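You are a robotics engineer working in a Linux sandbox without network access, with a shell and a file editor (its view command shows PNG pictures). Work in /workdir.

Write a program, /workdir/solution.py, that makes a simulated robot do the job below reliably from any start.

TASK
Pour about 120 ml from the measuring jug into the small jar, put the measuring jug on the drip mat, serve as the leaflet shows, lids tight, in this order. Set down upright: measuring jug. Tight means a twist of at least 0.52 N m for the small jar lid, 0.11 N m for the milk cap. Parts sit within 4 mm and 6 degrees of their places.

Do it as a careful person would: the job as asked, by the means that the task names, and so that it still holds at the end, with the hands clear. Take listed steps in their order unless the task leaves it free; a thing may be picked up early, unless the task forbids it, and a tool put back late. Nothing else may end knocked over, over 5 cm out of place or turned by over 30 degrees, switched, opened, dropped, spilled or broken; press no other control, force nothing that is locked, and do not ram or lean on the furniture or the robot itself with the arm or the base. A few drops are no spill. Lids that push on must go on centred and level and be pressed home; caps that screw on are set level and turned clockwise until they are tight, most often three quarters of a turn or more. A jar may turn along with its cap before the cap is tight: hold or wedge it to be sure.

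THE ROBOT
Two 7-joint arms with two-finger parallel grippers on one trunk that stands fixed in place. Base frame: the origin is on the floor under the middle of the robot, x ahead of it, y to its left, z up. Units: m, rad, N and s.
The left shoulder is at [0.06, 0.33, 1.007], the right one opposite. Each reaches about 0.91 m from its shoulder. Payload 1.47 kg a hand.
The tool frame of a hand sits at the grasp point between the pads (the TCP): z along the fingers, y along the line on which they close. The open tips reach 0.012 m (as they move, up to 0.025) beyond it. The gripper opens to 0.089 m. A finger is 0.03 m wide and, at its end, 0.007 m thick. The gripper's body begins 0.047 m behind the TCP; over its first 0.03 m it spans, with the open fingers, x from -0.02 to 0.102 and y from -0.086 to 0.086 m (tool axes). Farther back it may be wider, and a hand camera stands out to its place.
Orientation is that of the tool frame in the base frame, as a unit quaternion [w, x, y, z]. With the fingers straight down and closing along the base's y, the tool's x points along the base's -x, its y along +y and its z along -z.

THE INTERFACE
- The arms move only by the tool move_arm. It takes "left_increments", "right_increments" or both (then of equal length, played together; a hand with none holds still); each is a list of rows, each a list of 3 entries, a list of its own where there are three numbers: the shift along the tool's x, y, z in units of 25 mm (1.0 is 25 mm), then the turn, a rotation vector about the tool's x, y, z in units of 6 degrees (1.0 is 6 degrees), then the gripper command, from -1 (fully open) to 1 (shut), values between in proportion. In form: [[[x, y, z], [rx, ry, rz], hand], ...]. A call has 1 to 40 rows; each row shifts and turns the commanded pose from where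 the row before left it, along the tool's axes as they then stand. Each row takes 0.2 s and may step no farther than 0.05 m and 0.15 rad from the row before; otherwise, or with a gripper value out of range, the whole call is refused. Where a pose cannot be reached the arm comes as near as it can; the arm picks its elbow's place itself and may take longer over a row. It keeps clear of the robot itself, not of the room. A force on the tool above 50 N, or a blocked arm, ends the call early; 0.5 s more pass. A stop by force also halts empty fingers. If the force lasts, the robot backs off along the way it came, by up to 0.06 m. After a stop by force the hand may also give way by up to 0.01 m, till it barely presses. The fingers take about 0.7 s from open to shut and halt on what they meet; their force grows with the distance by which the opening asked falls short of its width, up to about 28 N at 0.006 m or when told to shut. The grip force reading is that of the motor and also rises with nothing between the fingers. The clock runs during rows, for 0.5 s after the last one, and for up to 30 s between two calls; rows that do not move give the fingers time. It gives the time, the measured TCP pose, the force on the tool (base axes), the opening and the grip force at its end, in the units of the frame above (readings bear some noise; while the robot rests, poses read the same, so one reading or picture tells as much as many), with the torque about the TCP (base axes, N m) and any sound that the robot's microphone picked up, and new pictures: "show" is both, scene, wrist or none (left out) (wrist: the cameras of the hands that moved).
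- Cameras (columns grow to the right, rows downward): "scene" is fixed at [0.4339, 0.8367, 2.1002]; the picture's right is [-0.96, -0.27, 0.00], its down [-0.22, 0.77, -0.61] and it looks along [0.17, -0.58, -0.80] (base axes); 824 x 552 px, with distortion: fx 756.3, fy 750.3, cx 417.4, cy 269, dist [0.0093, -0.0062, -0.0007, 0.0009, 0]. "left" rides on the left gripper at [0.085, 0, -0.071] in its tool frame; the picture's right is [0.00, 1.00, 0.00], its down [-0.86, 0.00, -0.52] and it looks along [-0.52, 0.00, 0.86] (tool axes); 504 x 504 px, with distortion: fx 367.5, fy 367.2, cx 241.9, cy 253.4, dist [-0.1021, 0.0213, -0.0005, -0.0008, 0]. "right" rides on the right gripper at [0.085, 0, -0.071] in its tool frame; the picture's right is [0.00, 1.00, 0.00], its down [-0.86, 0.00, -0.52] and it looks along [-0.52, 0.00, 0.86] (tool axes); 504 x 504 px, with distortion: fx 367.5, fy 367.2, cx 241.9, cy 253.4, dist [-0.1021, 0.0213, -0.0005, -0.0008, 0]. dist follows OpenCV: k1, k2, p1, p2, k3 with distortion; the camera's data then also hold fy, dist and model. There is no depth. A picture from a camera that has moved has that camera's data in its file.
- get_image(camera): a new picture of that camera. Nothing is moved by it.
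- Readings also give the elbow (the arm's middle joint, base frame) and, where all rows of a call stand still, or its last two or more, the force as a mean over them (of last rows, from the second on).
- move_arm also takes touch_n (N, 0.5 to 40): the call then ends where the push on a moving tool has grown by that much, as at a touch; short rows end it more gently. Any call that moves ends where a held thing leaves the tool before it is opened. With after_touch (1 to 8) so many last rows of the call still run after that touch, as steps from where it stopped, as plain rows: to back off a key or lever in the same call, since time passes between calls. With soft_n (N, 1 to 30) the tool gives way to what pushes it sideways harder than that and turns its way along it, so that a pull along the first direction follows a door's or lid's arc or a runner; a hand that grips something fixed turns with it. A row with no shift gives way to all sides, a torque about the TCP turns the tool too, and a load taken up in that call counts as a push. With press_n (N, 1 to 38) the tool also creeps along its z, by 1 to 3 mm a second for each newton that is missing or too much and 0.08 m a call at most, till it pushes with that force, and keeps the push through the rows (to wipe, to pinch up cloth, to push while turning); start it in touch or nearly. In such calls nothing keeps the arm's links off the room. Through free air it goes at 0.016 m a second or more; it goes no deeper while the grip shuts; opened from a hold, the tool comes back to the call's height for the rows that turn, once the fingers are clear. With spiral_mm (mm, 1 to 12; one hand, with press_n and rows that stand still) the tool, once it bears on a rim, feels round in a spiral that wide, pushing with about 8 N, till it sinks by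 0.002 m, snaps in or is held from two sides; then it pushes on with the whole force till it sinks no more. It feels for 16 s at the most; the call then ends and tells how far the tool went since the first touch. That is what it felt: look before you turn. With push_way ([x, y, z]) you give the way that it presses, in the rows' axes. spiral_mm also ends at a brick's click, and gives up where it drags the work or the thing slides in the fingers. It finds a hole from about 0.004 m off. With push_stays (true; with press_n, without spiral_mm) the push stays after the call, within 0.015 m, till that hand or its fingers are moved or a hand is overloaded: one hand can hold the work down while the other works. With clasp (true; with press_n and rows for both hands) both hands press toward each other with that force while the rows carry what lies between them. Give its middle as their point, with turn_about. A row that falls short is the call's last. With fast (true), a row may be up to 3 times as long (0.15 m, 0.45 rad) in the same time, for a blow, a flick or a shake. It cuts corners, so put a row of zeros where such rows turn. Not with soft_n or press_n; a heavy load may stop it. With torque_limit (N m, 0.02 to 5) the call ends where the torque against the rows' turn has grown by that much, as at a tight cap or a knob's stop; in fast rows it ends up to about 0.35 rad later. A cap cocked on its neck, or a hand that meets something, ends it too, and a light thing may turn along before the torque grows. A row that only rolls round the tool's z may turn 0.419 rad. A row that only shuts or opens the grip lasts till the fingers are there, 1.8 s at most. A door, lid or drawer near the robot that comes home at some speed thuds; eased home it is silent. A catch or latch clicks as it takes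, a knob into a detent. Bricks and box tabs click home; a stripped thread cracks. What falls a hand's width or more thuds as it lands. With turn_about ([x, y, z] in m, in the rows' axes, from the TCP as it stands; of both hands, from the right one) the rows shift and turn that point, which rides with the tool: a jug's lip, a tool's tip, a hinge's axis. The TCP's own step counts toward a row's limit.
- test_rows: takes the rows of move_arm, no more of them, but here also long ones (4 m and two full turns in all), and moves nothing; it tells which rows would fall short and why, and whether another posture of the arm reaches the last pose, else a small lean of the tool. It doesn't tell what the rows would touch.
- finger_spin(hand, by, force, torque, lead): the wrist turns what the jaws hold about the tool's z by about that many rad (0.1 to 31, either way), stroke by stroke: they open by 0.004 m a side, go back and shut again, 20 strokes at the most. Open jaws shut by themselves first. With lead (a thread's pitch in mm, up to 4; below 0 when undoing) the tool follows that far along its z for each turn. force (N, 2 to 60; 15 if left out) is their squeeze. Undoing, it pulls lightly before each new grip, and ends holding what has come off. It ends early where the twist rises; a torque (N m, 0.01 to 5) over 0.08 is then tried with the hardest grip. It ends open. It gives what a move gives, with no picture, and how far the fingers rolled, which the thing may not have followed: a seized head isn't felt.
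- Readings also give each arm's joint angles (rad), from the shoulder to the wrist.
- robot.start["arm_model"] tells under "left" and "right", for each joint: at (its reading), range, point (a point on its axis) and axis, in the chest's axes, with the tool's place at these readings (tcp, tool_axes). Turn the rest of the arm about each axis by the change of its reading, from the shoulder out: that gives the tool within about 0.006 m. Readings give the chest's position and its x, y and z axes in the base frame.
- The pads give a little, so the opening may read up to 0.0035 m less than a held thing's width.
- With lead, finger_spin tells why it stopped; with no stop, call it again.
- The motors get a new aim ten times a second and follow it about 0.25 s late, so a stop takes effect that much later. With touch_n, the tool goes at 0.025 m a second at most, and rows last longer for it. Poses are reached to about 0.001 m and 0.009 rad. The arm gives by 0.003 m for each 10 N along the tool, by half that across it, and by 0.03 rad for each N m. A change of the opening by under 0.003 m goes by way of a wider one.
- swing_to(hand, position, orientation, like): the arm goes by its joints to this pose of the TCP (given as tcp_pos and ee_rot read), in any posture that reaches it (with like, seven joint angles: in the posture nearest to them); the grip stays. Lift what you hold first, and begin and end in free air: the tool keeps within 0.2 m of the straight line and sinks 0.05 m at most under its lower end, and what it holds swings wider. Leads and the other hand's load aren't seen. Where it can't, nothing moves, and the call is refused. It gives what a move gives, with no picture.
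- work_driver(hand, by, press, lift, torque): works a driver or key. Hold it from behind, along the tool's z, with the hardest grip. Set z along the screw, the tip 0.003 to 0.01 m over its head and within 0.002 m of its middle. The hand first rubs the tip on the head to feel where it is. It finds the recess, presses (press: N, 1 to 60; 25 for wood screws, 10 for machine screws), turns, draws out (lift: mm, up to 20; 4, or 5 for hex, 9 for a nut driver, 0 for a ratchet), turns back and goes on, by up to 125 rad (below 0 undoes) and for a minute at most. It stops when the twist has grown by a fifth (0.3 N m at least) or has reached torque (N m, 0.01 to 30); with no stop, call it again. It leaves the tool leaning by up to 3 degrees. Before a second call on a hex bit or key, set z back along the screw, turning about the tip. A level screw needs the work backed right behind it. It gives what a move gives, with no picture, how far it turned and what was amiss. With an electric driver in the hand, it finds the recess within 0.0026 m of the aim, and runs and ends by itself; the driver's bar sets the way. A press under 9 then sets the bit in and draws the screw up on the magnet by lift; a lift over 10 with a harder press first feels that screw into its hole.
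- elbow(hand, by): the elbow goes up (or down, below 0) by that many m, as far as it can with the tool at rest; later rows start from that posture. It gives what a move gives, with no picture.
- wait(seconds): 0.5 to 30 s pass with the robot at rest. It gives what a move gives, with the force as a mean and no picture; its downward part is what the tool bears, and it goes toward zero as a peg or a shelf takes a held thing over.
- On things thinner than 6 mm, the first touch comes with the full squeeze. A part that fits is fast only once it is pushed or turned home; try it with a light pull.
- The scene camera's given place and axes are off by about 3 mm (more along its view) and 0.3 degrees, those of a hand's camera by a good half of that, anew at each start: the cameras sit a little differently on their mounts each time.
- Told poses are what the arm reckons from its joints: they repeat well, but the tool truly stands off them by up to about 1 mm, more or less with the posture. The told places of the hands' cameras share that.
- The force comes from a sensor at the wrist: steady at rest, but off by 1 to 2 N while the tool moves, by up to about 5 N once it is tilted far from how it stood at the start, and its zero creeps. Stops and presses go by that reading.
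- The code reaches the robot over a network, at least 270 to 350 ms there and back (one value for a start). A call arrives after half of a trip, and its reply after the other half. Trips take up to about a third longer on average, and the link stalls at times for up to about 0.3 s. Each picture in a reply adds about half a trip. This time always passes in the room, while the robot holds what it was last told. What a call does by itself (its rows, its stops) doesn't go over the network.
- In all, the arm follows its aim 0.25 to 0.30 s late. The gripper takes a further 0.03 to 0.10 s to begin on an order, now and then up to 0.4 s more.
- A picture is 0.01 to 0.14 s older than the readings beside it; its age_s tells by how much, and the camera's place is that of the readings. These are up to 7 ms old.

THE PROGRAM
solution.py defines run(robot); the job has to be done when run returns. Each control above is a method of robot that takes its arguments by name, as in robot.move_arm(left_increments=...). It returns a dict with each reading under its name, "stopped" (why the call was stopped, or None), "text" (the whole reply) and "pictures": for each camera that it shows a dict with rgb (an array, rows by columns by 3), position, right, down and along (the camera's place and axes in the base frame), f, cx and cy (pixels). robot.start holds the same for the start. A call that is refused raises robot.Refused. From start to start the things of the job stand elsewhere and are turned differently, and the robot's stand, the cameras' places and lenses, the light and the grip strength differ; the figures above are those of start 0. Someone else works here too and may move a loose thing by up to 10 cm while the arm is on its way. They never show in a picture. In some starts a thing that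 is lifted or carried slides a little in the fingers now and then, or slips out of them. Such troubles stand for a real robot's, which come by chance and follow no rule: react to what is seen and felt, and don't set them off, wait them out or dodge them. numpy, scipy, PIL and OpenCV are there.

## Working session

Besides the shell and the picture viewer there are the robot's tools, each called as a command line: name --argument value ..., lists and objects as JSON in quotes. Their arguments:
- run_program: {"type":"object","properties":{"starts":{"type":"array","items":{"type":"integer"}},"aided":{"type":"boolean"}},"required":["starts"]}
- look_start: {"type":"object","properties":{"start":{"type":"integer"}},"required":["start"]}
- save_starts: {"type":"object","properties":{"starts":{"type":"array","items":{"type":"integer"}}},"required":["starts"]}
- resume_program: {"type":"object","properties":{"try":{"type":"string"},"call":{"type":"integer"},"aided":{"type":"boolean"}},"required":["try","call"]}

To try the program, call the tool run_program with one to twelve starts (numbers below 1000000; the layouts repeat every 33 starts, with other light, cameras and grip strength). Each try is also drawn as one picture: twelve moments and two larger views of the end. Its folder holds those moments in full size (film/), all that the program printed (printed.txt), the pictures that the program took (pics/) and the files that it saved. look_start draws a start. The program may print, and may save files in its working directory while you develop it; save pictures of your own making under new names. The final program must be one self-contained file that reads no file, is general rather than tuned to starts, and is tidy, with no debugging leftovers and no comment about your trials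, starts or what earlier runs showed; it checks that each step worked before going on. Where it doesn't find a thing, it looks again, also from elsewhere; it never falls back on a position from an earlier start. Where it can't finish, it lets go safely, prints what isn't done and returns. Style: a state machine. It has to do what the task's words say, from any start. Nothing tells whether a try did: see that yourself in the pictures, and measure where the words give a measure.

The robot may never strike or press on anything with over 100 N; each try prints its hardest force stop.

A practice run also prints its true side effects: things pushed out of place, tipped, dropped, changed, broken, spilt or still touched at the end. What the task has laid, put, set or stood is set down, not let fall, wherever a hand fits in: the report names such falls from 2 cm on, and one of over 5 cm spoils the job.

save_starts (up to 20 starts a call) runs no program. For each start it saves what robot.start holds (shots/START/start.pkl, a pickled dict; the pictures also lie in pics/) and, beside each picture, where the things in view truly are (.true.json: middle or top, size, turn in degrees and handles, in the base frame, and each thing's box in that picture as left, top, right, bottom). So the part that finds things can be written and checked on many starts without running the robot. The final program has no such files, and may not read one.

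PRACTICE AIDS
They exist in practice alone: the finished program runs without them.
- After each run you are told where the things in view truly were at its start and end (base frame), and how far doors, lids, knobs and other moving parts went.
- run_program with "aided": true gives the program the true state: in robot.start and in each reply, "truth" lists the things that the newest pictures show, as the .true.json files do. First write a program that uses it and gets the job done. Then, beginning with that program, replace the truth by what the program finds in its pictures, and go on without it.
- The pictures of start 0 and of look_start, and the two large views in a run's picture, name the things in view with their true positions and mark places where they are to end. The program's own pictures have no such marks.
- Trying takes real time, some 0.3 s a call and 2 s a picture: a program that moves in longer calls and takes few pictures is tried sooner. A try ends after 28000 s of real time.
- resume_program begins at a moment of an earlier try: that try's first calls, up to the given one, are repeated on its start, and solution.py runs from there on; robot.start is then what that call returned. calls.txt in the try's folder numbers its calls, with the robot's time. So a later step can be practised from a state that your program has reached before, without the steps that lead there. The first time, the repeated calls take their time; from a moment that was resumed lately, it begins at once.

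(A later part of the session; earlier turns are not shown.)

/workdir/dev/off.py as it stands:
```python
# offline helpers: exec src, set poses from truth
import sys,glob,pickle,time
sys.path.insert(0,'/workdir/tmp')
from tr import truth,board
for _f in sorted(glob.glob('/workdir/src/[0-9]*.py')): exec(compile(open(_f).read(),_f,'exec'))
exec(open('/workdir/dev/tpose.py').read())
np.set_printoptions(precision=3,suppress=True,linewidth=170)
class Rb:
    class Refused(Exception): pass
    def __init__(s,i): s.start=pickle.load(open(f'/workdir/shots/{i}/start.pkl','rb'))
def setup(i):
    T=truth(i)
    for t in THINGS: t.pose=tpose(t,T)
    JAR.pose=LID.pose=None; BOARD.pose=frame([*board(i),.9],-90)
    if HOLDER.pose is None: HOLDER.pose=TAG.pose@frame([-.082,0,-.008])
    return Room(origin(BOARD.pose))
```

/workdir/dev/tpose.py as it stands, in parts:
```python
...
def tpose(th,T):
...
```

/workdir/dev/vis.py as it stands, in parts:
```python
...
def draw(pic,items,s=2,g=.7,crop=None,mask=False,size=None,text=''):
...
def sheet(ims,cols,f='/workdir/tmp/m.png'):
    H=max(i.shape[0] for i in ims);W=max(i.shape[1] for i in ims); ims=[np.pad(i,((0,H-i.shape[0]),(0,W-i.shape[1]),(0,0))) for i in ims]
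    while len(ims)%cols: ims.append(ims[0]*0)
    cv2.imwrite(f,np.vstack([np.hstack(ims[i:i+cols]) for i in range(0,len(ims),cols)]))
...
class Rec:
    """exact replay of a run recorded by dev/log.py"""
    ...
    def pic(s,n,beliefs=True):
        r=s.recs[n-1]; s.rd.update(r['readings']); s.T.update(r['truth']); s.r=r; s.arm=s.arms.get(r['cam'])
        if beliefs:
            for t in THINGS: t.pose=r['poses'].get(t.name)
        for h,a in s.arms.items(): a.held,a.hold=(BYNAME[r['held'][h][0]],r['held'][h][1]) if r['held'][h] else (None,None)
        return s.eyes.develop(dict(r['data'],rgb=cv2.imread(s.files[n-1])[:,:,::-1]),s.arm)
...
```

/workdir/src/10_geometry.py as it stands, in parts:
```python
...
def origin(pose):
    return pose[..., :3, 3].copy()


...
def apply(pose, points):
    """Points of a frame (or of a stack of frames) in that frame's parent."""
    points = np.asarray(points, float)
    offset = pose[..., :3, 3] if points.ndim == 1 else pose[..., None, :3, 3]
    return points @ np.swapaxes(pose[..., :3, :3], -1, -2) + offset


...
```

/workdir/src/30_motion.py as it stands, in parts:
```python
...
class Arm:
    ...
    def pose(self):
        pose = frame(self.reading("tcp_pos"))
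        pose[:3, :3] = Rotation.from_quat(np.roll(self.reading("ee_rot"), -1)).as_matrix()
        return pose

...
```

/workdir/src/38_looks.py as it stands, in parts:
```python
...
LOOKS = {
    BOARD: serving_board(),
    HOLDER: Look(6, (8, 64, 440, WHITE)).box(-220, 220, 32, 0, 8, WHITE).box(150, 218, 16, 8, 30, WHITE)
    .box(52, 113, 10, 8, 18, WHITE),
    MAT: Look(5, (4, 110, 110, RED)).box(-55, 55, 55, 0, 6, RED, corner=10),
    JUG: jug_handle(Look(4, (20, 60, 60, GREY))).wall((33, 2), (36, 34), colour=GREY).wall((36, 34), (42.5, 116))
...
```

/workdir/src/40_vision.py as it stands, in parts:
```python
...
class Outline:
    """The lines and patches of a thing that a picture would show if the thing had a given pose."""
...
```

```bash
cd /workdir
sort -k2 -n tmp/mon.txt | tail -2; wc -l tmp/mon.txt; grep -H "INHAND" runs/013*/log.txt | grep -v "jar\|jug" | sed 's/runs.013_start//; s/.log.txt:   INHAND//; s/  */ /g' | cut -c1-170
```

```text
18:41:15 1842 2142 33 0.81
18:41:35 1874 2110 33 2.18
400 tmp/mon.txt
114 milk bottle l0.38 n695 moved[ 0.4 -2.5 -0.7] [-0.9 2.4 -0. ] err(1.8,-0.7,1.1) lean2.3/0 was(2.2,-1.6,0.4) lean0.3/0
114 milk bottle l0.38 n688 moved[ 0.2 -0.2 -0.3] [-0.1 0.3 -0. ] err(1.4,-0.8,1.2) lean0.2/3 was(1.4,-0.9,0.9) lean0.4/3
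114 milk cap l0.68 n352 moved[ 0.3 -2.8 -0.3] [ 2.4 -0.2 0.1] err(0.3,0.1,0.4) lean2.4/0 was(2.2,-1.7,0.0) lean0.0/0
114 milk cap l0.79 n348 moved[ 0.6 -0.5 -0.6] [ 1.2 -0.7 0. ] err(0.4,0.4,0.4) lean1.4/2 was(0.5,-0.3,-0.2) lean0.3/2
114 syrup vial l0.68 n559 moved[-0.2 0.1 -0.5] [-0.1 0. 0. ] err(-0.0,0.2,0.1) lean0.3/1 was(0.0,0.4,-0.4) lean0.3/1
114 syrup vial l0.72 n559 moved[-0. -0.1 0. ] [ 0. 0. -0.] err(0.6,0.7,0.9) lean0.2/0 was(0.6,0.6,0.9) lean0.2/0
114 cork l0.49 n255 moved[ 0.2 0.1 -0.3] [ 0.7 -0.6 -0. ] err(-0.4,-0.6,0.6) lean0.9/0 was(-0.5,-0.6,0.3) lean0.2/0
114 cork l0.63 n244 moved[ 0.4 -0.1 -0.1] [ 1.1 -0.7 -0. ] err(-0.4,-0.6,0.1) lean1.4/1 was(-0.3,-0.7,0.0) lean0.4/1
114 straw l0.74 n207 moved[-0.2 0.4 -0.2] [ 0.2 -0.3 -0. ] err(0.0,0.2,-0.4) lean0.5/0 was(-0.1,0.2,-0.5) lean0.2/0
114 straw l0.77 n206 moved[-0.1 0.1 -0.1] [-0. -0.1 0. ] err(0.2,-0.0,-0.5) lean0.4/0 was(0.1,-0.0,-0.5) lean0.4/0
114 stirrer l0.64 n281 moved[-2. -1. -0.3] [-0.8 -0.6 -0. ] err(0.2,0.1,-0.3) lean0.5/1 was(1.5,-0.8,-0.0) lean0.5/1
114 stirrer l0.66 n279 moved[0.3 0.1 0.4] [ 0.3 -0. -0. ] err(0.7,-0.0,-1.0) lean0.9/2 was(0.7,-0.1,-0.7) lean0.6/2
114 order tag l0.81 n314 moved[14.4 -0.6 12.4] [-1. 16.8 -0.2] err(-0.4,9.2,-13.9) yaw-0.3 lean17.0/0 was(-0.3,1.4,-0.6) yaw-0.2 lean0.5/0
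114 order tag l0.82 n192 moved[-21.2 0.2 1.2] [ 0.9 -12.6 -1.5] err(10.5,0.1,-11.2) yaw-0.7 lean12.7/17 was(-5.1,0.2,-15.6) yaw1.0 lean0.1/17
33 milk bottle l0.45 n708 moved[-0.1 -0. 0.1] [ 0.5 -0.5 0. ] err(-2.3,4.7,0.3) lean0.8/0 was(-2.1,4.4,0.3) lean0.4/0
33 milk bottle l0.62 n734 moved[10.6 -1.1 -6. ] [ 0.1 -0.3 1.1] err(-13.3,0.6,-0.1) lean0.3/1 was(-1.8,4.7,-0.1) lean0.1/1
33 milk bottle l0.44 n739 moved[ 0.7 -0. -0.4] [-0.1 0.1 0. ] err(-13.6,-2.7,0.3) lean0.4/0 was(-13.0,-2.3,0.3) lean0.4/0
33 milk bottle l0.51 n810 moved[ 9.3 -0.3 -5.2] [ 0.2 -0.8 -0.5] err(-23.1,-8.0,0.3) lean1.0/0 was(-13.6,-3.0,0.4) lean0.4/0
33 milk bottle l0.37 n812 moved[-0.7 0.2 0.4] [ 0. 0.1 -0.1] err(-22.8,-7.3,-0.2) lean0.3/1 was(-23.4,-7.8,-0.2) lean0.3/1
33 milk bottle l0.44 n823 moved[ 8.1 -0.9 6.3] [-5.5 -2.7 -0.2] err(-23.2,-7.1,-10.1) lean5.7/1 was(-23.2,-7.1,-0.4) lean0.5/1
33 milk bottle l0.47 n695 moved[-0.2 -0.5 0.2] [ 0.2 -0. -0. ] err(-1.1,1.2,-0.0) lean0.8/1 was(-1.6,1.6,0.0) lean0.7/1
33 milk bottle l0.81 n666 moved[ 0.3 -2. -0.1] [-0.4 -0.1 -0. ] err(-1.2,-0.5,0.4) lean0.8/0 was(-1.8,1.1,0.4) lean0.4/0
33 milk cap l0.46 n284 moved[ 1.1 -0.4 6.5] [-10. 17.9 -0.8] err(2.0,3.0,-8.2) lean20.5/0 was(-1.7,3.5,-1.3) lean0.0/0
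33 milk cap l0.39 n280 moved[-0.1 0.4 0.1] [ 0.3 -0.4 0.1] err(4.8,3.1,-6.0) lean0.3/20 was(4.7,2.7,-6.1) lean0.2/20
33 milk cap l0.49 n314 moved[5.7 0.8 2.4] [-9.1 14.3 1.7] err(4.3,4.5,-12.1) lean16.6/20 was(5.0,3.7,-6.3) lean0.3/20
33 milk cap l0.50 n364 moved[ 0.1 0.5 18.5] [ 2.4 -0.5 -1. ] err(23.2,4.7,-20.8) lean2.5/37 was(7.9,4.8,-10.7) lean0.2/37
33 milk cap l0.58 n411 moved[ 14.1 0.8 -12.3] [0.3 1.7 0. ] err(4.5,4.5,-26.3) lean1.9/35 was(22.5,3.8,-21.8) lean0.2/35
33 milk cap l0.85 n303 moved[-0.2 0.1 0.2] [ 0. -0.4 0. ] err(-0.3,0.2,0.1) lean0.3/180 was(-0.5,0.1,0.2) lean0.2/180
33 milk cap l0.84 n304 moved[ 0.1 -0. -0.1] [ 0. -0.1 -0. ] err(-1.3,0.3,0.7) lean0.2/179 was(-1.2,0.4,0.7) lean0.3/179
33 milk cap l0.87 n303 moved[-0.2 0. 0.1] [-0.1 -0. 0. ] err(-0.2,0.6,0.1) lean0.1/179 was(-0.4,0.6,0.2) lean0.1/179
33 milk cap l0.87 n304 moved[ 0.1 0. -0.1] [ 0. -0. 0.] err(-0.2,0.4,0.2) lean0.4/179 was(-0.1,0.3,0.2) lean0.4/179
33 milk cap l0.83 n284 moved[-0.6 -0. -0.4] [-0.1 -1.7 0. ] err(-0.4,0.5,-0.5) lean1.4/179 was(-0.6,0.5,-1.0) lean0.3/179
33 milk cap l0.80 n285 moved[ 0.3 0. -0.3] [-0.1 -0. 0. ] err(0.1,0.3,-0.2) lean0.2/179 was(0.5,0.2,-0.4) lean0.2/179
33 milk cap l0.74 n281 moved[-1.5 -0.1 0.1] [ 0. 0.9 -0. ] err(2.5,-0.5,-1.5) lean1.4/180 was(0.9,-0.4,-1.9) lean0.5/180
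33 milk cap l0.76 n281 moved[0.1 0. 0. ] [ 0. -0. -0.] err(2.0,0.1,-2.4) lean0.4/178 was(2.1,0.1,-2.3) lean0.3/178
33 milk cap l0.84 n281 moved[ 1.4 0.1 -3. ] [ 0.1 -2.1 0. ] err(-0.7,-0.5,-0.2) lean2.3/178 was(1.8,-0.6,-2.6) lean0.2/178
50 milk bottle l0.81 n732 moved[ 1.3 -0.6 5.5] [-0.8 -0.5 0. ] err(0.1,-0.1,-0.2) lean1.2/1 was(0.2,0.7,5.2) lean0.2/1
50 milk bottle l0.81 n733 moved[ 0. 0. -0.1] [ 0. -0. -0.] err(0.4,0.3,-0.5) lean0.1/1 was(0.4,0.3,-0.5) lean0.1/1
50 milk cap l0.76 n313 moved[-0.1 3.3 0.4] [ 0.6 0.3 -0.1] err(0.6,-0.2,-0.6) lean0.7/1 was(3.9,-0.1,-0.2) lean0.0/1
50 milk cap l0.80 n310 moved[-0.1 0.1 -0.1] [ 0.3 -0.3 -0. ] err(-0.2,0.2,-0.3) lean0.4/1 was(-0.1,0.2,-0.4) lean0.0/1
50 syrup vial l0.70 n562 moved[ 0. -0.2 -0.4] [ 0. 0.3 -0. ] err(0.6,0.0,-0.1) lean0.7/0 was(0.5,0.1,-0.5) lean0.5/0
50 syrup vial l0.71 n549 moved[ 0.1 0. -0.1] [ 0. 0. -0.] err(0.3,-0.1,0.8) lean0.3/0 was(0.2,-0.0,0.7) lean0.3/0
50 cork l0.60 n242 moved[-0.6 0.1 -0.2] [-0.2 -0.4 0. ] err(-0.4,1.4,-0.6) lean0.4/0 was(0.0,0.9,-0.8) lean0.0/0
50 cork l0.67 n241 moved[ 0.5 0. -0.2] [-1.2 -1.4 0. ] err(0.2,1.3,-0.4) lean1.9/1 was(0.2,1.4,-0.7) lean0.4/1
50 straw l0.76 n212 moved[-0.8 -1.6 0.1] [ 0.6 0.4 -0. ] err(0.6,0.4,0.2) lean0.6/0 was(-0.1,0.0,0.5) lean0.1/0
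50 straw l0.74 n211 moved[-0.3 0.1 -0. ] [-0. 0.1 -0. ] err(0.5,0.4,0.0) lean0.1/0 was(0.6,0.2,0.1) lean0.2/0
50 stirrer l0.53 n239 moved[-3.7 -0.8 -0.8] [ 0.8 1.3 -0. ] err(0.7,1.3,-1.1) lean1.7/0 was(1.4,-0.4,-0.9) lean0.3/0
50 stirrer l0.65 n224 moved[-10. -0.5 2.6] [0.8 1.8 0.1] err(-2.8,7.0,-7.0) lean2.0/2 was(0.3,1.5,-1.6) lean0.1/2
50 stirrer l0.64 n218 moved[-2.6 0.2 -0.9] [ 0.3 1.1 -0. ] err(-2.9,6.9,-6.5) lean1.2/2 was(-2.2,5.9,-6.5) lean0.2/2
50 stirrer l0.62 n217 moved[-0.5 -0. -0.2] [ 0. 0.2 -0. ] err(-2.9,7.5,-6.9) lean0.7/3 was(-2.8,7.2,-6.9) lean0.5/3
50 stirrer l0.62 n214 moved[-1.3 0. -0.5] [ 0.2 0.6 -0. ] err(-2.5,6.8,-7.0) lean0.8/3 was(-2.2,6.2,-7.0) lean0.2/3
50 stirrer l0.63 n216 moved[ 0.9 -0.2 0.4] [-0. -0.4 0. ] err(-2.4,6.3,-6.9) lean0.4/3 was(-2.8,6.6,-6.9) lean0.0/3
50 stirrer l0.62 n211 moved[-0.7 0.1 -0.4] [ 0.1 0.6 -0. ] err(-2.3,6.3,-6.1) lean0.8/3 was(-2.3,6.3,-6.2) lean0.2/3
50 stirrer l0.63 n213 moved[ 0.8 -0.1 0.3] [-0.1 -0.3 0. ] err(-2.2,5.7,-6.1) lean0.4/4 was(-2.4,6.0,-6.1) lean0.2/4
50 stirrer l0.62 n203 moved[-2.7 0.3 -1.1] [ 0.3 1.6 -0. ] err(-1.7,6.1,-4.7) lean1.9/2 was(-1.1,5.4,-4.8) lean0.3/2
50 stirrer l0.61 n204 moved[ 0.5 -0.1 0.2] [-0.1 -0.2 -0. ] err(-1.9,5.9,-4.9) lean0.1/4 was(-2.1,6.2,-4.8) lean0.2/4
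50 stirrer l0.60 n196 moved[-2. -0.1 -0.9] [ 0.4 1.2 -0. ] err(-1.8,5.8,-3.4) lean1.5/2 was(-1.6,5.3,-3.5) lean0.3/2
50 stirrer l0.60 n195 moved[-0.3 -0.1 -0. ] [ 0.1 0.1 -0. ] err(-1.8,5.9,-3.5) lean0.4/4 was(-1.8,5.7,-3.4) lean0.3/4
50 stirrer l0.60 n194 moved[-3.6 0.1 -1.3] [ 0.3 1.2 -0. ] err(-2.1,5.7,-3.6) lean1.5/3 was(-0.9,3.8,-3.4) lean0.4/3
50 stirrer l0.60 n185 moved[-0.6 -0.1 -0.2] [ 0.1 0.2 -0. ] err(-2.1,6.3,-3.1) lean0.5/4 was(-2.0,6.0,-3.1) lean0.3/4
50 stirrer l0.56 n190 moved[-1.5 0.2 -0.7] [ 0.1 0.7 -0. ] err(1.2,5.9,-3.3) lean0.7/4 was(1.3,5.2,-3.3) lean0.0/4
68 milk bottle l0.25 n686 moved[-0.8 -0.9 -0.6] [-0.5 1.7 -0. ] err(2.5,-2.0,0.8) lean1.5/0 was(2.7,-2.1,0.4) lean0.3/0
68 milk bottle l0.38 n686 moved[ 2.1 -1.6 -0.8] [1.3 0.9 0. ] err(2.1,-0.3,2.1) lean1.9/2 was(1.7,-1.7,0.8) lean0.4/2
68 milk cap l0.71 n342 moved[ 0.8 -0.2 0.3] [-0.4 -3.3 -0. ] err(0.7,-0.4,0.5) lean3.5/0 was(0.2,-0.2,0.7) lean0.2/0
68 milk cap l0.71 n351 moved[0. 0.1 0.3] [-0.4 -0.7 -0. ] err(-0.1,-0.2,-0.3) lean0.6/3 was(-0.0,-0.2,-0.0) lean0.3/3
68 syrup vial l0.26 n595 moved[ 0.8 -0.5 0.3] [ 0.7 -0. 0. ] err(2.5,-1.1,3.5) lean0.8/0 was(2.5,-1.7,3.6) lean0.1/0
68 syrup vial l0.33 n605 moved[ 0.6 -1.9 0.1] [1.6 1. 0. ] err(2.1,-0.0,3.3) lean2.4/0 was(2.7,-0.8,3.3) lean0.5/0
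68 cork l0.81 n219 moved[-0.9 -1.6 -6.7] [-4.5 20.9 0.9] err(2.3,-0.0,6.0) lean21.3/0 was(1.5,-1.8,0.4) lean0.1/0
68 cork l0.71 n212 moved[-0.1 -0.1 -0.1] [-0.1 0.5 0. ] err(-0.2,1.0,6.0) lean0.6/21 was(-0.1,0.9,6.0) lean0.1/21
68 cork l0.74 n212 moved[-0. 0. -0.1] [-0. 0.3 -0. ] err(-0.5,0.4,6.3) lean0.3/22 was(-0.5,0.4,6.2) lean0.2/22
68 cork l0.73 n194 moved[ 0.1 0. -0.1] [-0. 0.1 -0. ] err(-0.2,0.8,6.5) lean0.3/21 was(-0.2,0.8,6.4) lean0.3/21
68 cork l0.76 n188 moved[ 0.2 -0.1 -4.5] [-2.3 10. -0.1] err(-0.8,0.5,9.5) lean10.2/21 was(-0.1,0.3,5.9) lean0.2/21
71 milk bottle l0.31 n694 moved[ 0.2 -2.4 0.2] [1.2 2.1 0. ] err(1.1,-1.2,-0.7) lean2.3/0 was(1.9,-1.7,-0.5) lean0.2/0
71 milk bottle l0.37 n700 moved[ 0.4 -0.2 -0.7] [-0.1 0.4 -0. ] err(1.6,-0.8,0.4) lean0.3/2 was(1.4,-1.0,-0.4) lean0.2/2
71 milk cap l0.67 n353 moved[ 0.6 -3.5 -0.2] [2.6 1.3 0.1] err(1.0,0.1,-0.1) lean2.8/0 was(2.4,-2.8,-0.4) lean0.1/0
71 milk cap l0.76 n362 moved[ 0.3 -0.2 -0.2] [ 1.1 -0.2 0. ] err(0.7,-0.1,0.2) lean1.7/3 was(0.7,-0.4,0.0) lean0.6/3
71 syrup vial l0.69 n585 moved[ 0.1 -2.4 -0.7] [0. 0.3 0. ] err(-0.3,0.6,1.2) lean0.5/1 was(1.7,-0.5,0.4) lean0.2/1
71 syrup vial l0.71 n585 moved[ 0.5 -0.3 -0.3] [0.2 0.1 0. ] err(-0.1,1.8,0.8) lean0.2/0 was(-0.1,1.5,0.4) lean0.2/0
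71 cork l0.78 n334 moved[0.3 0.1 1.4] [ 1. -5.5 0.2] err(-0.4,0.9,0.2) lean84.8/90 was(-1.1,0.8,0.3) lean90.3/90
71 cork l0.09 n180 moved[0.1 0.3 0. ] [ 0. 0. -0.] err(-6.0,10.2,0.7) lean0.0/2 was(-6.3,10.3,0.7) lean0.0/2
71 cork l0.67 n250 moved[-0.5 0.3 0.1] [-0.5 -0. -0. ] err(0.1,-1.0,-0.7) lean0.8/0 was(-0.1,-0.5,-0.7) lean0.3/0
71 cork l0.64 n252 moved[ 0.1 0. -0.1] [ 0.6 -0. 0. ] err(0.4,-0.6,0.0) lean1.0/1 was(0.3,-0.6,-0.0) lean0.3/1
71 straw l0.76 n231 moved[ 0. 0.6 -0.2] [0.2 0.1 0. ] err(-0.7,0.8,0.7) lean0.4/1 was(-0.7,1.1,0.5) lean0.3/1
71 straw l0.77 n231 moved[ 0. -0.1 -0.2] [-0. -0. -0.] err(-0.9,1.0,0.4) lean0.4/1 was(-1.0,1.0,0.2) lean0.4/1
71 stirrer l0.70 n281 moved[-2.2 -1.5 -0.4] [-0.5 -0.3 -0. ] err(-0.2,0.9,-0.4) lean0.6/0 was(1.9,0.2,-0.1) lean0.3/0
71 stirrer l0.70 n282 moved[0. 0.1 0.2] [ 0.1 -0.1 -0. ] err(-0.8,1.2,-0.5) lean0.3/1 was(-0.8,1.2,-0.3) lean0.2/1
71 stirrer l0.68 n276 moved[-1.4 -0.5 -0.3] [ 0. -0.5 -0. ] err(-2.0,-1.3,-0.2) lean0.8/3 was(-0.6,-1.3,-0.2) lean0.3/3
71 stirrer l0.68 n274 moved[-1. 0.1 -0.2] [-0.2 -0.4 -0. ] err(-2.4,-1.7,-1.0) lean0.5/3 was(-2.0,-1.4,-0.9) lean0.3/3
71 stirrer l0.68 n273 moved[-0.7 -0.5 -0.2] [-0.4 -0.1 0. ] err(-3.1,-2.0,-0.2) lean0.3/3 was(-2.7,-1.9,-0.2) lean0.0/3
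71 stirrer l0.68 n273 moved[-0.1 0.2 0. ] [ 0. -0.1 -0. ] err(-2.9,-1.6,-0.9) lean0.3/3 was(-2.8,-1.5,-0.8) lean0.2/3
71 stirrer l0.67 n268 moved[-1.7 -0.1 -0.5] [-0.6 -0.5 0. ] err(-2.5,-1.5,-1.1) lean0.6/3 was(-1.9,-1.0,-1.1) lean0.2/3
71 stirrer l0.67 n265 moved[-1.2 0. -0.3] [-0.4 -0.4 0. ] err(-3.2,-2.2,-1.2) lean0.4/3 was(-2.8,-1.7,-1.1) lean0.2/3
71 stirrer l0.66 n263 moved[-0.7 -0. -0.2] [-0.2 -0.2 0. ] err(-3.4,-1.4,-1.2) lean0.5/3 was(-3.1,-1.2,-1.2) lean0.3/3
71 stirrer l0.66 n260 moved[-1.6 0.2 -0.5] [-0.4 -0.5 0. ] err(-3.5,-2.8,-0.6) lean0.7/3 was(-3.0,-2.2,-0.6) lean0.1/3
71 stirrer l0.66 n260 moved[ 0.2 -0.1 0.2] [ 0. 0.1 -0. ] err(-3.5,-1.7,-1.2) lean0.1/3 was(-3.5,-1.8,-1.1) lean0.2/3
71 stirrer l0.64 n259 moved[-0.7 0.1 -0.1] [-0.1 -0.2 0. ] err(-2.9,-1.8,-1.4) lean0.3/3 was(-2.7,-1.6,-1.3) lean0.1/3
71 stirrer l0.66 n247 moved[-1.7 -0.1 -0.5] [-0.6 -0.5 0. ] err(-3.8,-2.0,-1.0) lean0.9/3 was(-3.2,-1.5,-1.0) lean0.1/3
71 stirrer l0.66 n246 moved[-0.6 0.2 -0.2] [-0.1 -0.2 0. ] err(-3.1,-2.7,-1.5) lean0.4/3 was(-2.9,-2.4,-1.5) lean0.2/3
71 stirrer l0.68 n246 moved[ 0.4 -0.4 0.2] [-0.1 0.2 0. ] err(-3.0,-1.3,-1.2) lean0.3/3 was(-3.1,-1.6,-1.1) lean0.1/3
72 milk bottle l0.13 n564 moved[-0.3 0.2 -0.2] [ 0.2 -0.1 0. ] err(9.9,6.2,-1.3) lean0.7/0 was(10.2,6.1,-1.1) lean0.5/0
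72 milk bottle l0.79 n719 moved[0. 0.3 5.7] [-0.5 0.4 0. ] err(-0.3,0.0,-0.4) lean0.5/0 was(-0.5,-0.4,5.3) lean0.2/0
72 milk bottle l0.78 n719 moved[0. 0. 0.] [-0. 0. 0.] err(0.2,0.6,-0.6) lean0.6/1 was(0.2,0.6,-0.6) lean0.7/1
72 milk cap l0.78 n294 moved[ 1.8 -0.1 -2.9] [0.7 2.8 0.1] err(1.2,-0.0,1.1) lean2.8/2 was(-0.4,0.6,-1.8) lean0.2/2
72 milk cap l0.56 n315 moved[ 2.5 -3.1 0.5] [2.7 1.1 0.1] err(1.9,-1.2,2.4) lean2.9/2 was(-1.5,-2.7,2.4) lean0.1/2
72 milk cap l0.78 n324 moved[-1.8 -0.9 1.9] [-0.8 2.2 -0. ] err(0.3,0.1,-0.5) lean2.1/4 was(1.3,-1.1,1.6) lean0.3/4
72 syrup vial l0.15 n390 moved[1. 0.6 0.2] [-0.1 0.1 0.1] err(12.9,-13.0,-1.2) lean0.1/0 was(13.6,-13.2,-0.3) lean0.2/0
72 syrup vial l0.26 n603 moved[ 0.3 0.8 -0. ] [ 0.2 0.8 -0. ] err(3.6,0.4,-0.4) lean0.4/1 was(4.0,0.7,-0.5) lean0.5/1
72 syrup vial l0.37 n619 moved[2.8 0.5 2.9] [-5.3 1.8 -0.1] err(2.9,-0.4,-1.9) lean5.6/1 was(3.1,0.1,0.4) lean0.5/1
72 cork l0.41 n220 moved[-21. -1.8 12.2] [ 35.8 -22.2 -0.5] err(15.8,7.4,-8.7) lean42.2/0 was(-0.4,4.6,0.3) lean0.1/0
72 cork l0.46 n236 moved[ 5.6 -0.8 15.5] [-12. 6.1 0.4] err(-0.8,-3.4,-29.5) lean13.3/42 was(-5.9,4.7,-18.0) lean0.1/42
72 cork l0.37 n285 moved[13. 0.2 22.8] [-14.6 8.6 0.5] err(8.4,-8.4,-49.1) lean17.0/29 was(-4.2,-0.2,-29.6) lean0.2/29
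88 milk bottle l0.41 n764 moved[ 6.3 -2.2 -11.1] [-4.8 0. 1.2] err(5.0,3.9,12.2) lean4.7/0 was(1.6,-1.5,-0.0) lean0.1/0
88 milk bottle l0.47 n747 moved[-1.4 -0.5 2.4] [-0.7 0.2 0.2] err(4.6,3.4,9.1) lean0.5/5 was(4.8,3.3,11.8) lean0.4/5
88 milk bottle l0.43 n752 moved[ 0. 0.1 -0.6] [-0.2 -0.1 -0. ] err(4.1,2.9,10.3) lean0.5/5 was(4.1,2.9,9.7) lean0.3/5
88 milk bottle l0.45 n748 moved[-0.2 -0. 0.4] [ 0. -0. 0.] err(3.5,3.1,9.2) lean0.4/6 was(3.5,3.1,9.6) lean0.4/6
88 milk bottle l0.39 n738 moved[-1. 0.1 0.4] [-0.3 -0.2 -0. ] err(4.0,1.8,8.7) lean0.5/4 was(4.4,2.3,9.4) lean0.1/4
88 milk bottle l0.42 n739 moved[ 0. -0.1 -0.1] [-0.1 0.1 0. ] err(3.9,2.6,8.7) lean0.5/4 was(3.9,2.5,8.7) lean0.4/4
88 milk bottle l0.42 n756 moved[-1. 0.1 0. ] [-0.1 -0.5 0. ] err(3.1,2.1,8.7) lean0.6/2 was(3.8,2.5,9.1) lean0.3/2
88 milk bottle l0.73 n762 moved[-4.3 -0. 8. ] [ 3.1 -0. 0.2] err(0.1,-0.6,-1.0) lean2.5/2 was(2.7,1.3,8.1) lean0.6/2
88 milk cap l0.45 n337 moved[-21.7 -2.2 15.9] [-20.3 2. -0.6] err(-10.4,-12.7,-20.4) lean20.2/1 was(2.5,-2.7,-0.6) lean0.3/1
88 milk cap l0.38 n344 moved[ 0.1 -0.3 0.2] [-0. 0.1 0. ] err(-3.8,-7.2,-24.5) lean0.2/21 was(-3.8,-7.6,-24.4) lean0.2/21
88 milk cap l0.74 n336 moved[ 20.9 -1.5 -15.3] [19.2 0.5 0.9] err(0.4,-0.1,-0.5) lean19.0/20 was(-3.5,-7.7,-23.7) lean0.4/20
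88 milk cap l0.77 n325 moved[ 0.3 -0.1 -0.5] [-0.3 -0.5 0. ] err(-0.2,-0.1,-0.5) lean0.7/3 was(-0.1,-0.4,-1.0) lean0.2/3
88 milk cap l0.77 n325 moved[ 0.2 0.1 -0.2] [ 0.2 -0.5 0. ] err(0.5,1.0,-0.4) lean0.6/2 was(0.4,0.9,-0.7) lean0.3/2
```

```bash
cd /workdir; cat dev/show.py dev/vis.py dev/tpose.py; grep -n "PIC.*seat_st\|PIC.*seat_tag\|TRACK st\|TRACK order" runs/013_start114/log.txt runs/013_start71/log.txt runs/013_start50/log.txt | cut -c10-150 | head -60
```

```text
# show.py cols scale run:pic[:thing] ... ; draws truth outline if thing given
exec(open('/workdir/dev/vis.py').read())
ims=[]; R={}
for a in sys.argv[3:]:
    run,n,*t=a.split(':'); run=run.replace('_','_start'); r=R[run]=R.get(run) or Rec(run); p=r.pic(int(n)); items=[]
    for nm in t:
        th=eval(nm.upper().rstrip('!')); pose=tpose(th,r.T) if nm[-1]=='!' else next((x.pose@x.hold for x in r.arms.values() if x.held is th),th.pose); items.append(Outline(LOOKS[th],pose,p,[]))
        if th in HANDLES: items.append(Outline(HANDLES[th][0],pose,p,[]))
    ims.append(draw(p,items,float(sys.argv[2]),text=a))
sheet(ims,int(sys.argv[1]))
# offline vision helpers
exec(open('/workdir/dev/off.py').read())
import json,os,re
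CAM=None
def tool_of(d):
    A=np.array([d['right'],d['down'],d['along']],float); c,s=np.cos(np.radians(31.12)),np.sin(np.radians(31.12))
    M=np.array([[0,1,0],[-c,0,-s],[-s,0,c]]); p=np.eye(4); p[:3,:3]=A.T@M; p[:3,3]=np.array(d['position'])-p[:3,:3]@[.085,0,-.0706]; return p
def rawpic(f):
    f=f.replace('.png',''); d=json.load(open(f+'.json')); d['rgb']=cv2.imread(f+'.png')[:,:,::-1].copy(); return d
def draw(pic,items,s=2,g=.7,crop=None,mask=False,size=None,text=''):
    im=(255*(pic.rgb[:,:,::-1]/255.)**g).astype(np.uint8)
    if mask: im[pic.free_depth<8]=im[pic.free_depth<8]//2+np.array([60,0,0],np.uint8)
    o=np.zeros(2)
    if crop is not None:
        P=np.concatenate([pic.project(ol.points) for ol in items]) if crop is True else pic.project(crop)
        if not len(P): P=np.array([[0,0],[500,500]])
        c=(P.min(0)+P.max(0))/2; h=(P.max(0)-P.min(0)).max()/2*1.15+10; o=c-h; s=size/(2*h)
        im=cv2.warpAffine(im,np.array([[s,0,-s*o[0]],[0,s,-s*o[1]]]),(size,size),flags=cv2.INTER_CUBIC)
    else: im=cv2.warpAffine(im,np.array([[s,0,0],[0,s,0.]]),(int(im.shape[1]*s),int(im.shape[0]*s)),flags=cv2.INTER_CUBIC)
    for ol in items:
        for p in pic.project(ol.points): cv2.circle(im,tuple(np.round((p-o)*s*16).astype(int).tolist()),11,(0,255,255),-1,cv2.LINE_AA,4)
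    cv2.putText(im,text,(2,12),0,.42,(255,255,0),1)
    return im
def sheet(ims,cols,f='/workdir/tmp/m.png'):
    H=max(i.shape[0] for i in ims);W=max(i.shape[1] for i in ims); ims=[np.pad(i,((0,H-i.shape[0]),(0,W-i.shape[1]),(0,0))) for i in ims]
    while len(ims)%cols: ims.append(ims[0]*0)
    cv2.imwrite(f,np.vstack([np.hstack(ims[i:i+cols]) for i in range(0,len(ims),cols)]))
def runpics(run):
    """[(file, hand, tcp, width, truth dict, context)] for the logged shots of an experiment run"""
    out=[]; last={}; files=sorted(f for f in glob.glob(f'/workdir/runs/{run}/pics/*.png') if '/000_' not in f); L=open(f'/workdir/runs/{run}/log.txt').read().split('\n')
    n=sum(l.startswith('PIC') for l in L); files=files[len(files)-n:]
    for l in L:
        m=re.match(r'[\d.]+ ([lr]) (\S+) .*?(\[.*?\]) \[.*?\] \[.*?\] ([\d.]+)',l)
        if m: last[m[1]]=(np.array(eval(m[3])),float(m[4]),m[2])
        if l.startswith('PIC'):
            _,k,h=l.split(); k=int(k); out.append((files[k-1],h,*last[h[0]],{t['name']:t for t in json.load(open(f'/workdir/runs/{run}/truth{k:03d}.json'))}))
    return out
class FakeArm:
    def __init__(s,name): s.name=name; s.held=None
    def outline(s): return np.array([[0,0,-5.]]),np.array([.01])
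def replay(run):
    """pictures of an old experiment run, developed; yields (file,arm,picture,ctx,truth)"""
    i=int(run.split('start')[1]); setup(i%33); r=Rb(i%33); A={h:FakeArm(h) for h in('left','right')}
    for h,a in A.items():
        d=rawpic(f'/workdir/runs/008_start{i}/pics/000_{h}'); r.start['pictures'][h]=d; a.pose=tool_of(d); a.width=.0888
    e=Eyes(r,list(A.values())); e.room=Room(origin(BOARD.pose)); TT={}
    for h,a in A.items(): e.develop(r.start['pictures'][h],a)
    for f,h,tcp,w,ctx,T in runpics(run):
        a=A[h]; d=rawpic(f); a.pose=tool_of(d); a.width=w; TT.update(T)
        for t in THINGS:
            if t is not BOARD and tpose(t,TT) is not None: t.pose=tpose(t,TT)
        if JAR.pose is not None and LID.pose is not None and norm(origin(LID.pose)-origin(JAR.pose)-.091*Z)<.0025: JAR.pose=LID.pose=None
        else: CLOSED_JAR.pose=None
        yield f,e,a,e.develop(d,a),ctx,T
BYNAME={t.name:t for t in THINGS}
class Rec:
    """exact replay of a run recorded by dev/log.py"""
    def __init__(s,run):
        s.dir=d=f'/workdir/runs/{run}'; s.start=pickle.load(open(d+'/rec/start.pkl','rb')); s.rd=dict(s.start); s.no=int(run.split('start')[1].split('_')[0])
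        s.arms={h:Arm(s,h,s.rd) for h in('left','right')}; s.eyes=Eyes(s,list(s.arms.values()))
        s.recs=[pickle.load(open(f,'rb')) for f in sorted(glob.glob(d+'/rec/[0-9]*.pkl'))]
        s.files=sorted((f for f in glob.glob(d+'/pics/*.png') if '/000_' not in f),key=lambda f:int(f.split('/')[-1].split('_')[0]))[-len(s.recs):]
        for t in THINGS: t.pose=None
        s.first=[s.eyes.develop(s.start['pictures'][c],s.arms.get(c)) for c in('scene','left','right') if c in s.start['pictures']]
        s.eyes.room=Room(board(s.no%33)); s.T={t['name']:t for t in s.start.get('truth',[])}
    def pic(s,n,beliefs=True):
        r=s.recs[n-1]; s.rd.update(r['readings']); s.T.update(r['truth']); s.r=r; s.arm=s.arms.get(r['cam'])
        if beliefs:
            for t in THINGS: t.pose=r['poses'].get(t.name)
        for h,a in s.arms.items(): a.held,a.hold=(BYNAME[r['held'][h][0]],r['held'][h][1]) if r['held'][h] else (None,None)
        return s.eyes.develop(dict(r['data'],rgb=cv2.imread(s.files[n-1])[:,:,::-1]),s.arm)
def runs(pat): return [d.split('/')[-1] for d in sorted(glob.glob('/workdir/runs/'+pat))]
TNAME={'closed jar':'small jar','jar lid':'small jar lid','milk bottle':'little milk bottle','cork':'vial cork','straw':'steel straw','stirrer':'wooden stirrer'}
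def tpose(th,T):
    t=T.get(TNAME.get(th.name,th.name))
    if t is None: return None
    c=np.array(t['centre'],float)
    if th in(JUG,JAR,CLOSED_JAR): c=c-(.016 if th is JUG else .0158)*direction(t['yaw'])
    p=frame(c,t['yaw'])
    if t['tilt']>8: p=turned(p,p[:3,1],t['tilt'])
    return backed(p,(JAR if th is CLOSED_JAR else th).height/2)
start114/log.txt:551:   TRACK straw l0.70 c0.45 n191 moved[-0.2  0.3  0. ] err(-0.4,0.2,-0.2) lean0.1/0
start114/log.txt:573:PIC 82 right seat_straw/seat/release 
start114/log.txt:574:   TRACK straw l0.68 c0.45 n192 moved[ 0.2 -0.3 -0. ] err(-0.5,-0.3,-0.0) lean0.2/0
start114/log.txt:578:   TRACK stirrer l0.56 c0.45 n175 moved[ 1.5  0.2 -0. ] err(1.6,0.2,-0.2) lean0.2/0
start114/log.txt:602:PIC 86 right seat_stirrer/seat/release 
start114/log.txt:603:   TRACK stirrer l0.52 c0.12 n190 moved[ 0.  -0.1  0. ] err(0.2,-0.3,-0.0) lean1.7/2
start114/log.txt:608:   TRACK order tag l0.73 c0.53 n322 moved[-0.9  1.3  0. ] err(-0.8,1.3,-0.2) yaw1.9 lean0.2/0
start114/log.txt:640:   TRACK straw l0.35 c0.00 n60 moved[-0.   0.1 -0. ] err(-1.4,1.1,-0.8) lean1.6/0
start114/log.txt:641:   TRACK stirrer l0.78 c0.82 n189 moved[-0.1  0.2 -0. ] err(-1.7,-0.2,-0.2) lean3.9/4
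start114/log.txt:666:   TRACK straw l0.29 c0.00 n62 moved[-0.1  0.2 -0. ] err(-3.1,3.2,-0.9) lean3.3/0
start114/log.txt:667:   TRACK stirrer l0.75 c0.76 n196 moved[-0.1  0.1 -0. ] err(-1.9,-0.4,-0.2) lean3.9/4
start71/log.txt:172:   TRACK straw l0.77 c0.84 n392 moved[-0.6  0.2  0.1] err(-1.2,0.1,-0.1) lean0.2/0
start71/log.txt:173:   TRACK stirrer l0.67 c0.83 n554 moved[-0.6  0.1 -0.1] err(-1.8,0.2,-0.3) lean0.1/0
start71/log.txt:174:   TRACK order tag l0.67 c0.55 n193 moved[-0.7 -0.3 -0. ] err(-0.1,0.1,-0.5) yaw-0.8 lean0.3/0
start71/log.txt:697:   TRACK straw l0.81 c0.58 n197 moved[-0.1  0.3  0. ] err(-0.9,0.2,-0.2) lean0.1/0
start71/log.txt:719:PIC 106 right seat_straw/seat/release 
start71/log.txt:720:   TRACK straw l0.76 c0.03 n207 moved[ 0.1 -0.2 -0. ] err(0.2,1.0,-0.0) lean0.4/0
start71/log.txt:724:   TRACK stirrer l0.58 c0.64 n180 moved[1.7 0.4 0. ] err(0.5,0.5,-0.2) lean0.2/0
start71/log.txt:747:PIC 110 right seat_stirrer/seat/release 
start71/log.txt:748:   TRACK stirrer l0.42 c0.17 n182 moved[-0.1  0.1 -0. ] err(2.4,3.0,-0.0) lean0.5/3
start71/log.txt:767:   TRACK stirrer l0.48 c0.18 n180 moved[ 0.3 -0.3  0. ] err(-1.8,-0.1,-0.3) lean0.5/3
start71/log.txt:1007:   TRACK straw l0.15 c0.00 n37 moved[-0.  0. -0.] err(-1.2,0.7,-0.2) lean0.7/0
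start71/log.txt:1008:   TRACK order tag l0.63 c0.82 n191 moved[-0.4 -0.1 -0. ] err(0.1,0.2,-0.6) yaw-0.6 lean0.3/0
start71/log.txt:1350:   TRACK straw l0.23 c0.00 n37 moved[-0.  0. -0.] err(-0.5,0.8,-0.3) lean0.5/0
start71/log.txt:1351:   TRACK order tag l0.64 c0.82 n192 moved[ 0.4 -0.4 -0. ] err(1.0,-0.1,-0.6) yaw0.0 lean0.3/0
start71/log.txt:1469:   TRACK stirrer l0.24 c0.45 n196 moved[-4.5 -2.5  0. ] err(39.6,58.3,69.0) lean0.0/89
start50/log.txt:499:   TRACK straw l0.74 c0.70 n197 moved[-0.8  0.9  0. ] err(1.1,0.3,-0.7) lean0.1/0
start50/log.txt:522:PIC 76 left seat_straw/seat/release 
start50/log.txt:523:   TRACK straw l0.72 c0.45 n189 moved[ 0.  0. -0.] err(1.4,0.6,-0.0) lean0.2/0
start50/log.txt:527:   TRACK stirrer l0.61 c0.45 n174 moved[-0.7  0.4  0. ] err(0.2,-0.4,-0.8) lean0.1/0
start50/log.txt:879:   TRACK straw l0.76 c0.55 n604 moved[ 0.3 -0.9  0. ] err(1.5,-0.5,-0.3) lean0.6/0
start50/log.txt:880:   TRACK order tag l0.58 c0.80 n177 moved[-0.3 -1.   0. ] err(1.0,-2.2,-0.6) yaw2.4 lean0.1/0
start50/log.txt:1225:   TRACK straw l0.76 c0.55 n614 moved[-0.1 -0.4  0.1] err(1.6,-0.3,-0.3) lean0.7/0
start50/log.txt:1226:   TRACK order tag l0.59 c0.80 n177 moved[ 0.3 -0.1 -0. ] err(1.6,-1.4,-0.6) yaw1.3 lean0.1/0
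start50/log.txt:1358:   TRACK stirrer l0.19 c0.44 n160 moved[-2.7 12.6 -0. ] err(-7.1,-37.4,69.0) lean0.0/89
```

```bash
cd /workdir; cat > dev/crop.py <<'E'
# crop.py cols size run:pic:thing[!] ... zoomed on the thing; lower-case 'raw' suffix '?' draws no dots
exec(open('/workdir/dev/vis.py').read())
ims=[]; R={}
for a in sys.argv[3:]:
    run,n,nm=a.split(':'); run=run.replace('_','_start')
    if run not in R:
        R[run]=Rec(run)
        for k in range(1,9): R[run].pic(k)
    r=R[run]; p=r.pic(int(n))
    th=eval(nm.upper().rstrip('!?')); pose=tpose(th,r.T) if '!' in nm else next((x.pose@x.hold for x in r.arms.values() if x.held is th),th.pose)
    ol=Outline(LOOKS[th],pose,p,[]); ims.append(draw(p,[] if '?' in nm else [ol],crop=np.vstack([ol.points,origin(pose),apply(pose,Z*th.height)]),size=int(sys.argv[2]),text=a))
sheet(ims,int(sys.argv[1]))
E
python dev/crop.py 4 370 013_114:83:stirrer! 013_114:85:stirrer!? 013_71:107:stirrer!? 013_71:109:stirrer!? 013_50:79:stirrer!? 013_114:81:straw!? 013_114:88:tag! 013_68:74:cork!; sed -n 725,770p runs/013_start71/log.txt | cut -c1-170
```

```text
#590 1099.2 r pick/close_on/move n1 [0.4593,-0.0409,1.0996] [-0.2,-0.3,-0.4] [0.03,-0.06,0.03] 0.0282 0.1 y13.7  
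#591 1102.0 r pick/close_on/reach_in n10 touch_n=7 [0.4705,-0.0375,1.0548] [-0.7,-0.1,-0.5] [0.0,-0.1,0.03] 0.0282 0.0 y13.8  
#592 1103.5 r close_on/squeeze/grip n1 [0.4704,-0.0375,1.0551] [-0.5,-0.1,-0.4] [0.01,-0.09,0.02] 0.0134 28.0 y13.8  
#593 1105.3 r lift/withdraw/move n5 [0.471,-0.0382,1.0993] [-0.5,-0.1,-0.7] [-0.02,-0.09,0.01] 0.0134 27.6 y13.8  
#594 1106.8 r travel/glide/move n3 [0.4712,-0.0382,1.1443] [-0.5,-0.1,-0.8] [0.0,-0.1,0.02] 0.0134 27.3 y13.8  
#595 1108.3 r go/travel/travel n0 [0.5918,0.0102,1.0977] [-0.4,-0.1,-0.5] [0.02,-0.07,0.01] 0.0134 27.7 y30.1  
#596 1109.7 r hover/look_in_hand/settle n0 [0.5918,0.0101,1.0981] [-0.6,-0.2,-0.5] [0.0,-0.09,0.01] 0.0134 28.5 y30.0  
PIC 108 right insert/hover/look_in_hand 
   INHAND stirrer l0.70 n281 moved[-2.2 -1.5 -0.4] [-0.5 -0.3 -0. ] err(-0.2,0.9,-0.4) lean0.6/0 was(1.9,0.2,-0.1) lean0.3/0
   TRACK serving board l0.85 c0.59 n1220 moved[ 0.3 -0.9  0. ] err(-0.6,1.0,-0.5) yaw-0.1 lean0.2/0
#598 1112.0 r seat/insert/move n3 [0.5937,0.0077,1.0816] [-0.5,-0.2,-0.5] [0.01,-0.08,0.01] 0.0134 28.4 y30.0  
#599 1113.3 r insert/look_in_hand/settle n0 [0.5937,0.0078,1.0812] [-0.6,-0.1,-0.6] [-0.01,-0.09,0.01] 0.0134 27.7 y30.0  
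PIC 109 right seat/insert/look_in_hand 
   INHAND stirrer l0.70 n282 moved[0.  0.1 0.2] [ 0.1 -0.1 -0. ] err(-0.8,1.2,-0.5) lean0.3/1 was(-0.8,1.2,-0.3) lean0.2/1
   TRACK serving board l0.88 c0.58 n1075 moved[-0.7  0.5 -0. ] err(-1.3,1.5,-0.5) yaw-0.0 lean0.2/0
#601 1115.2 r seat/insert/move n2 [0.5931,0.0076,1.0765] [-0.5,-0.3,-0.5] [0.03,-0.07,0.02] 0.0134 27.5 y30.0  
#602 1116.5 r seat/insert/settle n0 [0.5931,0.0077,1.0766] [-0.4,-0.2,-0.5] [0.02,-0.06,0.02] 0.0134 27.9 y30.0  
#603 1117.5 r seat/insert/move n1 [0.5926,0.0088,1.0764] [-0.7,-0.2,-0.7] [0.02,-0.09,0.02] 0.0134 27.4 y30.0  
#604 1121.6 r seat/insert/lower n15 touch_n=4 [0.5928,0.0086,1.0511] [-0.4,-0.4,-0.1] [-0.02,-0.11,0.01] 0.0134 27.6 y30.0 the force on the tool changed by as much as was
#605 1122.9 r seat/release/grip n1 [0.5927,0.0086,1.0511] [-0.6,-0.2,-0.5] [0.01,-0.1,0.01] 0.0285 0.1 y30.0  
#606 1125.2 r release/withdraw/move n7 [0.5789,0.0017,1.109] [-0.3,-0.2,-0.6] [0.02,-0.06,0.02] 0.0285 0.1 y30.0  
#607 1126.5 r seat/release/settle n0 [0.5789,0.0016,1.1089] [-0.6,-0.1,-0.5] [-0.01,-0.1,0.01] 0.0285 0.0 y30.0  
PIC 110 right seat_stirrer/seat/release 
   TRACK stirrer l0.42 c0.17 n182 moved[-0.1  0.1 -0. ] err(2.4,3.0,-0.0) lean0.5/3
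   FIND stirrer 1p q0.54 h1 [0.506 0.087 0.907] err(-86.3,5.6,-72.0) lean90.0/3 cpu1.2
!! seat_stirrer: the stirrer is in doubt: it seems to be elsewhere
#609 1131.0 r travel/glide/move n9 [0.4642,-0.073,1.2242] [-0.4,-0.1,-1.0] [-0.01,-0.09,0.02] 0.0285 0.1 y30.0  
#610 1133.6 r leave_the_way/travel/travel n0 [0.1994,-0.6197,1.2203] [0.2,0.2,-0.6] [-0.06,0.02,0.02] 0.0285 0.1 y-50.1  
#611 1136.4 l go/travel/travel n0 [0.5119,0.1518,1.1766] [0.7,-0.2,0.8] [0.1,0.11,-0.1] 0.0378 0.1 y-59.6  
#612 1137.8 l locate/look_at/grip n1 [0.5119,0.152,1.1768] [0.9,-0.4,0.8] [0.1,0.12,-0.11] 0.089 0.0 y-59.6  
PIC 111 left recover/locate/look_at 
   FIND stirrer 1p q0.60 h1 [0.585 0.032 0.907] err(24.7,-42.0,-72.0) lean90.0/3 cpu1.9
#614 1143.2 l go/travel/travel n0 [0.5414,-0.0369,1.0368] [0.1,0.5,-0.1] [-0.07,0.03,-0.05] 0.089 0.1 y179.9  
#615 1144.5 l close_up/look_at/settle n0 [0.5414,-0.0365,1.037] [0.0,0.2,-0.1] [-0.03,0.01,-0.04] 0.089 0.0 y-180.0  
PIC 112 left locate/close_up/look_at 
   FIND stirrer 2p q0.62 h1 [0.59  0.006 0.904] err(-1.7,-0.4,-0.3) lean0.1/3 cpu0.2
#617 1149.3 l travel/glide/move n10 [0.541,0.1305,1.1052] [0.1,0.0,-0.2] [0.0,0.02,-0.03] 0.089 0.0 y-180.0  
#618 1153.2 l leave_the_way/travel/travel n0 [0.1998,0.6201,1.2202] [0.4,0.4,-0.4] [-0.05,0.07,-0.02] 0.089 0.0 y50.1  
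#619 1155.5 r pick/travel/travel n0 [0.4902,-0.061,1.1963] [-0.4,0.1,-0.6] [-0.01,-0.06,0.02] 0.0285 0.1 y49.3  
#620 1157.9 r travel/glide/move n7 [0.5799,-0.0084,1.1093] [-0.6,0.1,-0.8] [-0.02,-0.1,0.0] 0.0285 0.0 y49.2  
#621 1159.2 r pick/close_on/settle n0 [0.5798,-0.0086,1.1096] [-0.5,0.2,-0.6] [-0.03,-0.08,0.01] 0.0285 0.1 y49.2  
PIC 113 right fetch/pick/close_on 
   TRACK stirrer l0.48 c0.18 n180 moved[ 0.3 -0.3  0. ] err(-1.8,-0.1,-0.3) lean0.5/3
#623 1160.8 r pick/close_on/move n1 [0.5799,-0.0043,1.0952] [-0.5,0.0,-0.3] [-0.01,-0.07,0.0] 0.0285 0.1 y49.4  
#624 1163.7 r pick/close_on/reach_in n10 touch_n=7 [0.5893,0.0053,1.0511] [-0.7,0.1,-0.7] [-0.02,-0.12,-0.01] 0.0285 0.1 y49.4  
#625 1165.0 r close_on/squeeze/grip n1 [0.5893,0.0052,1.0509] [-0.7,0.1,-0.7] [-0.02,-0.13,-0.01] 0.0134 28.2 y49.4  
```

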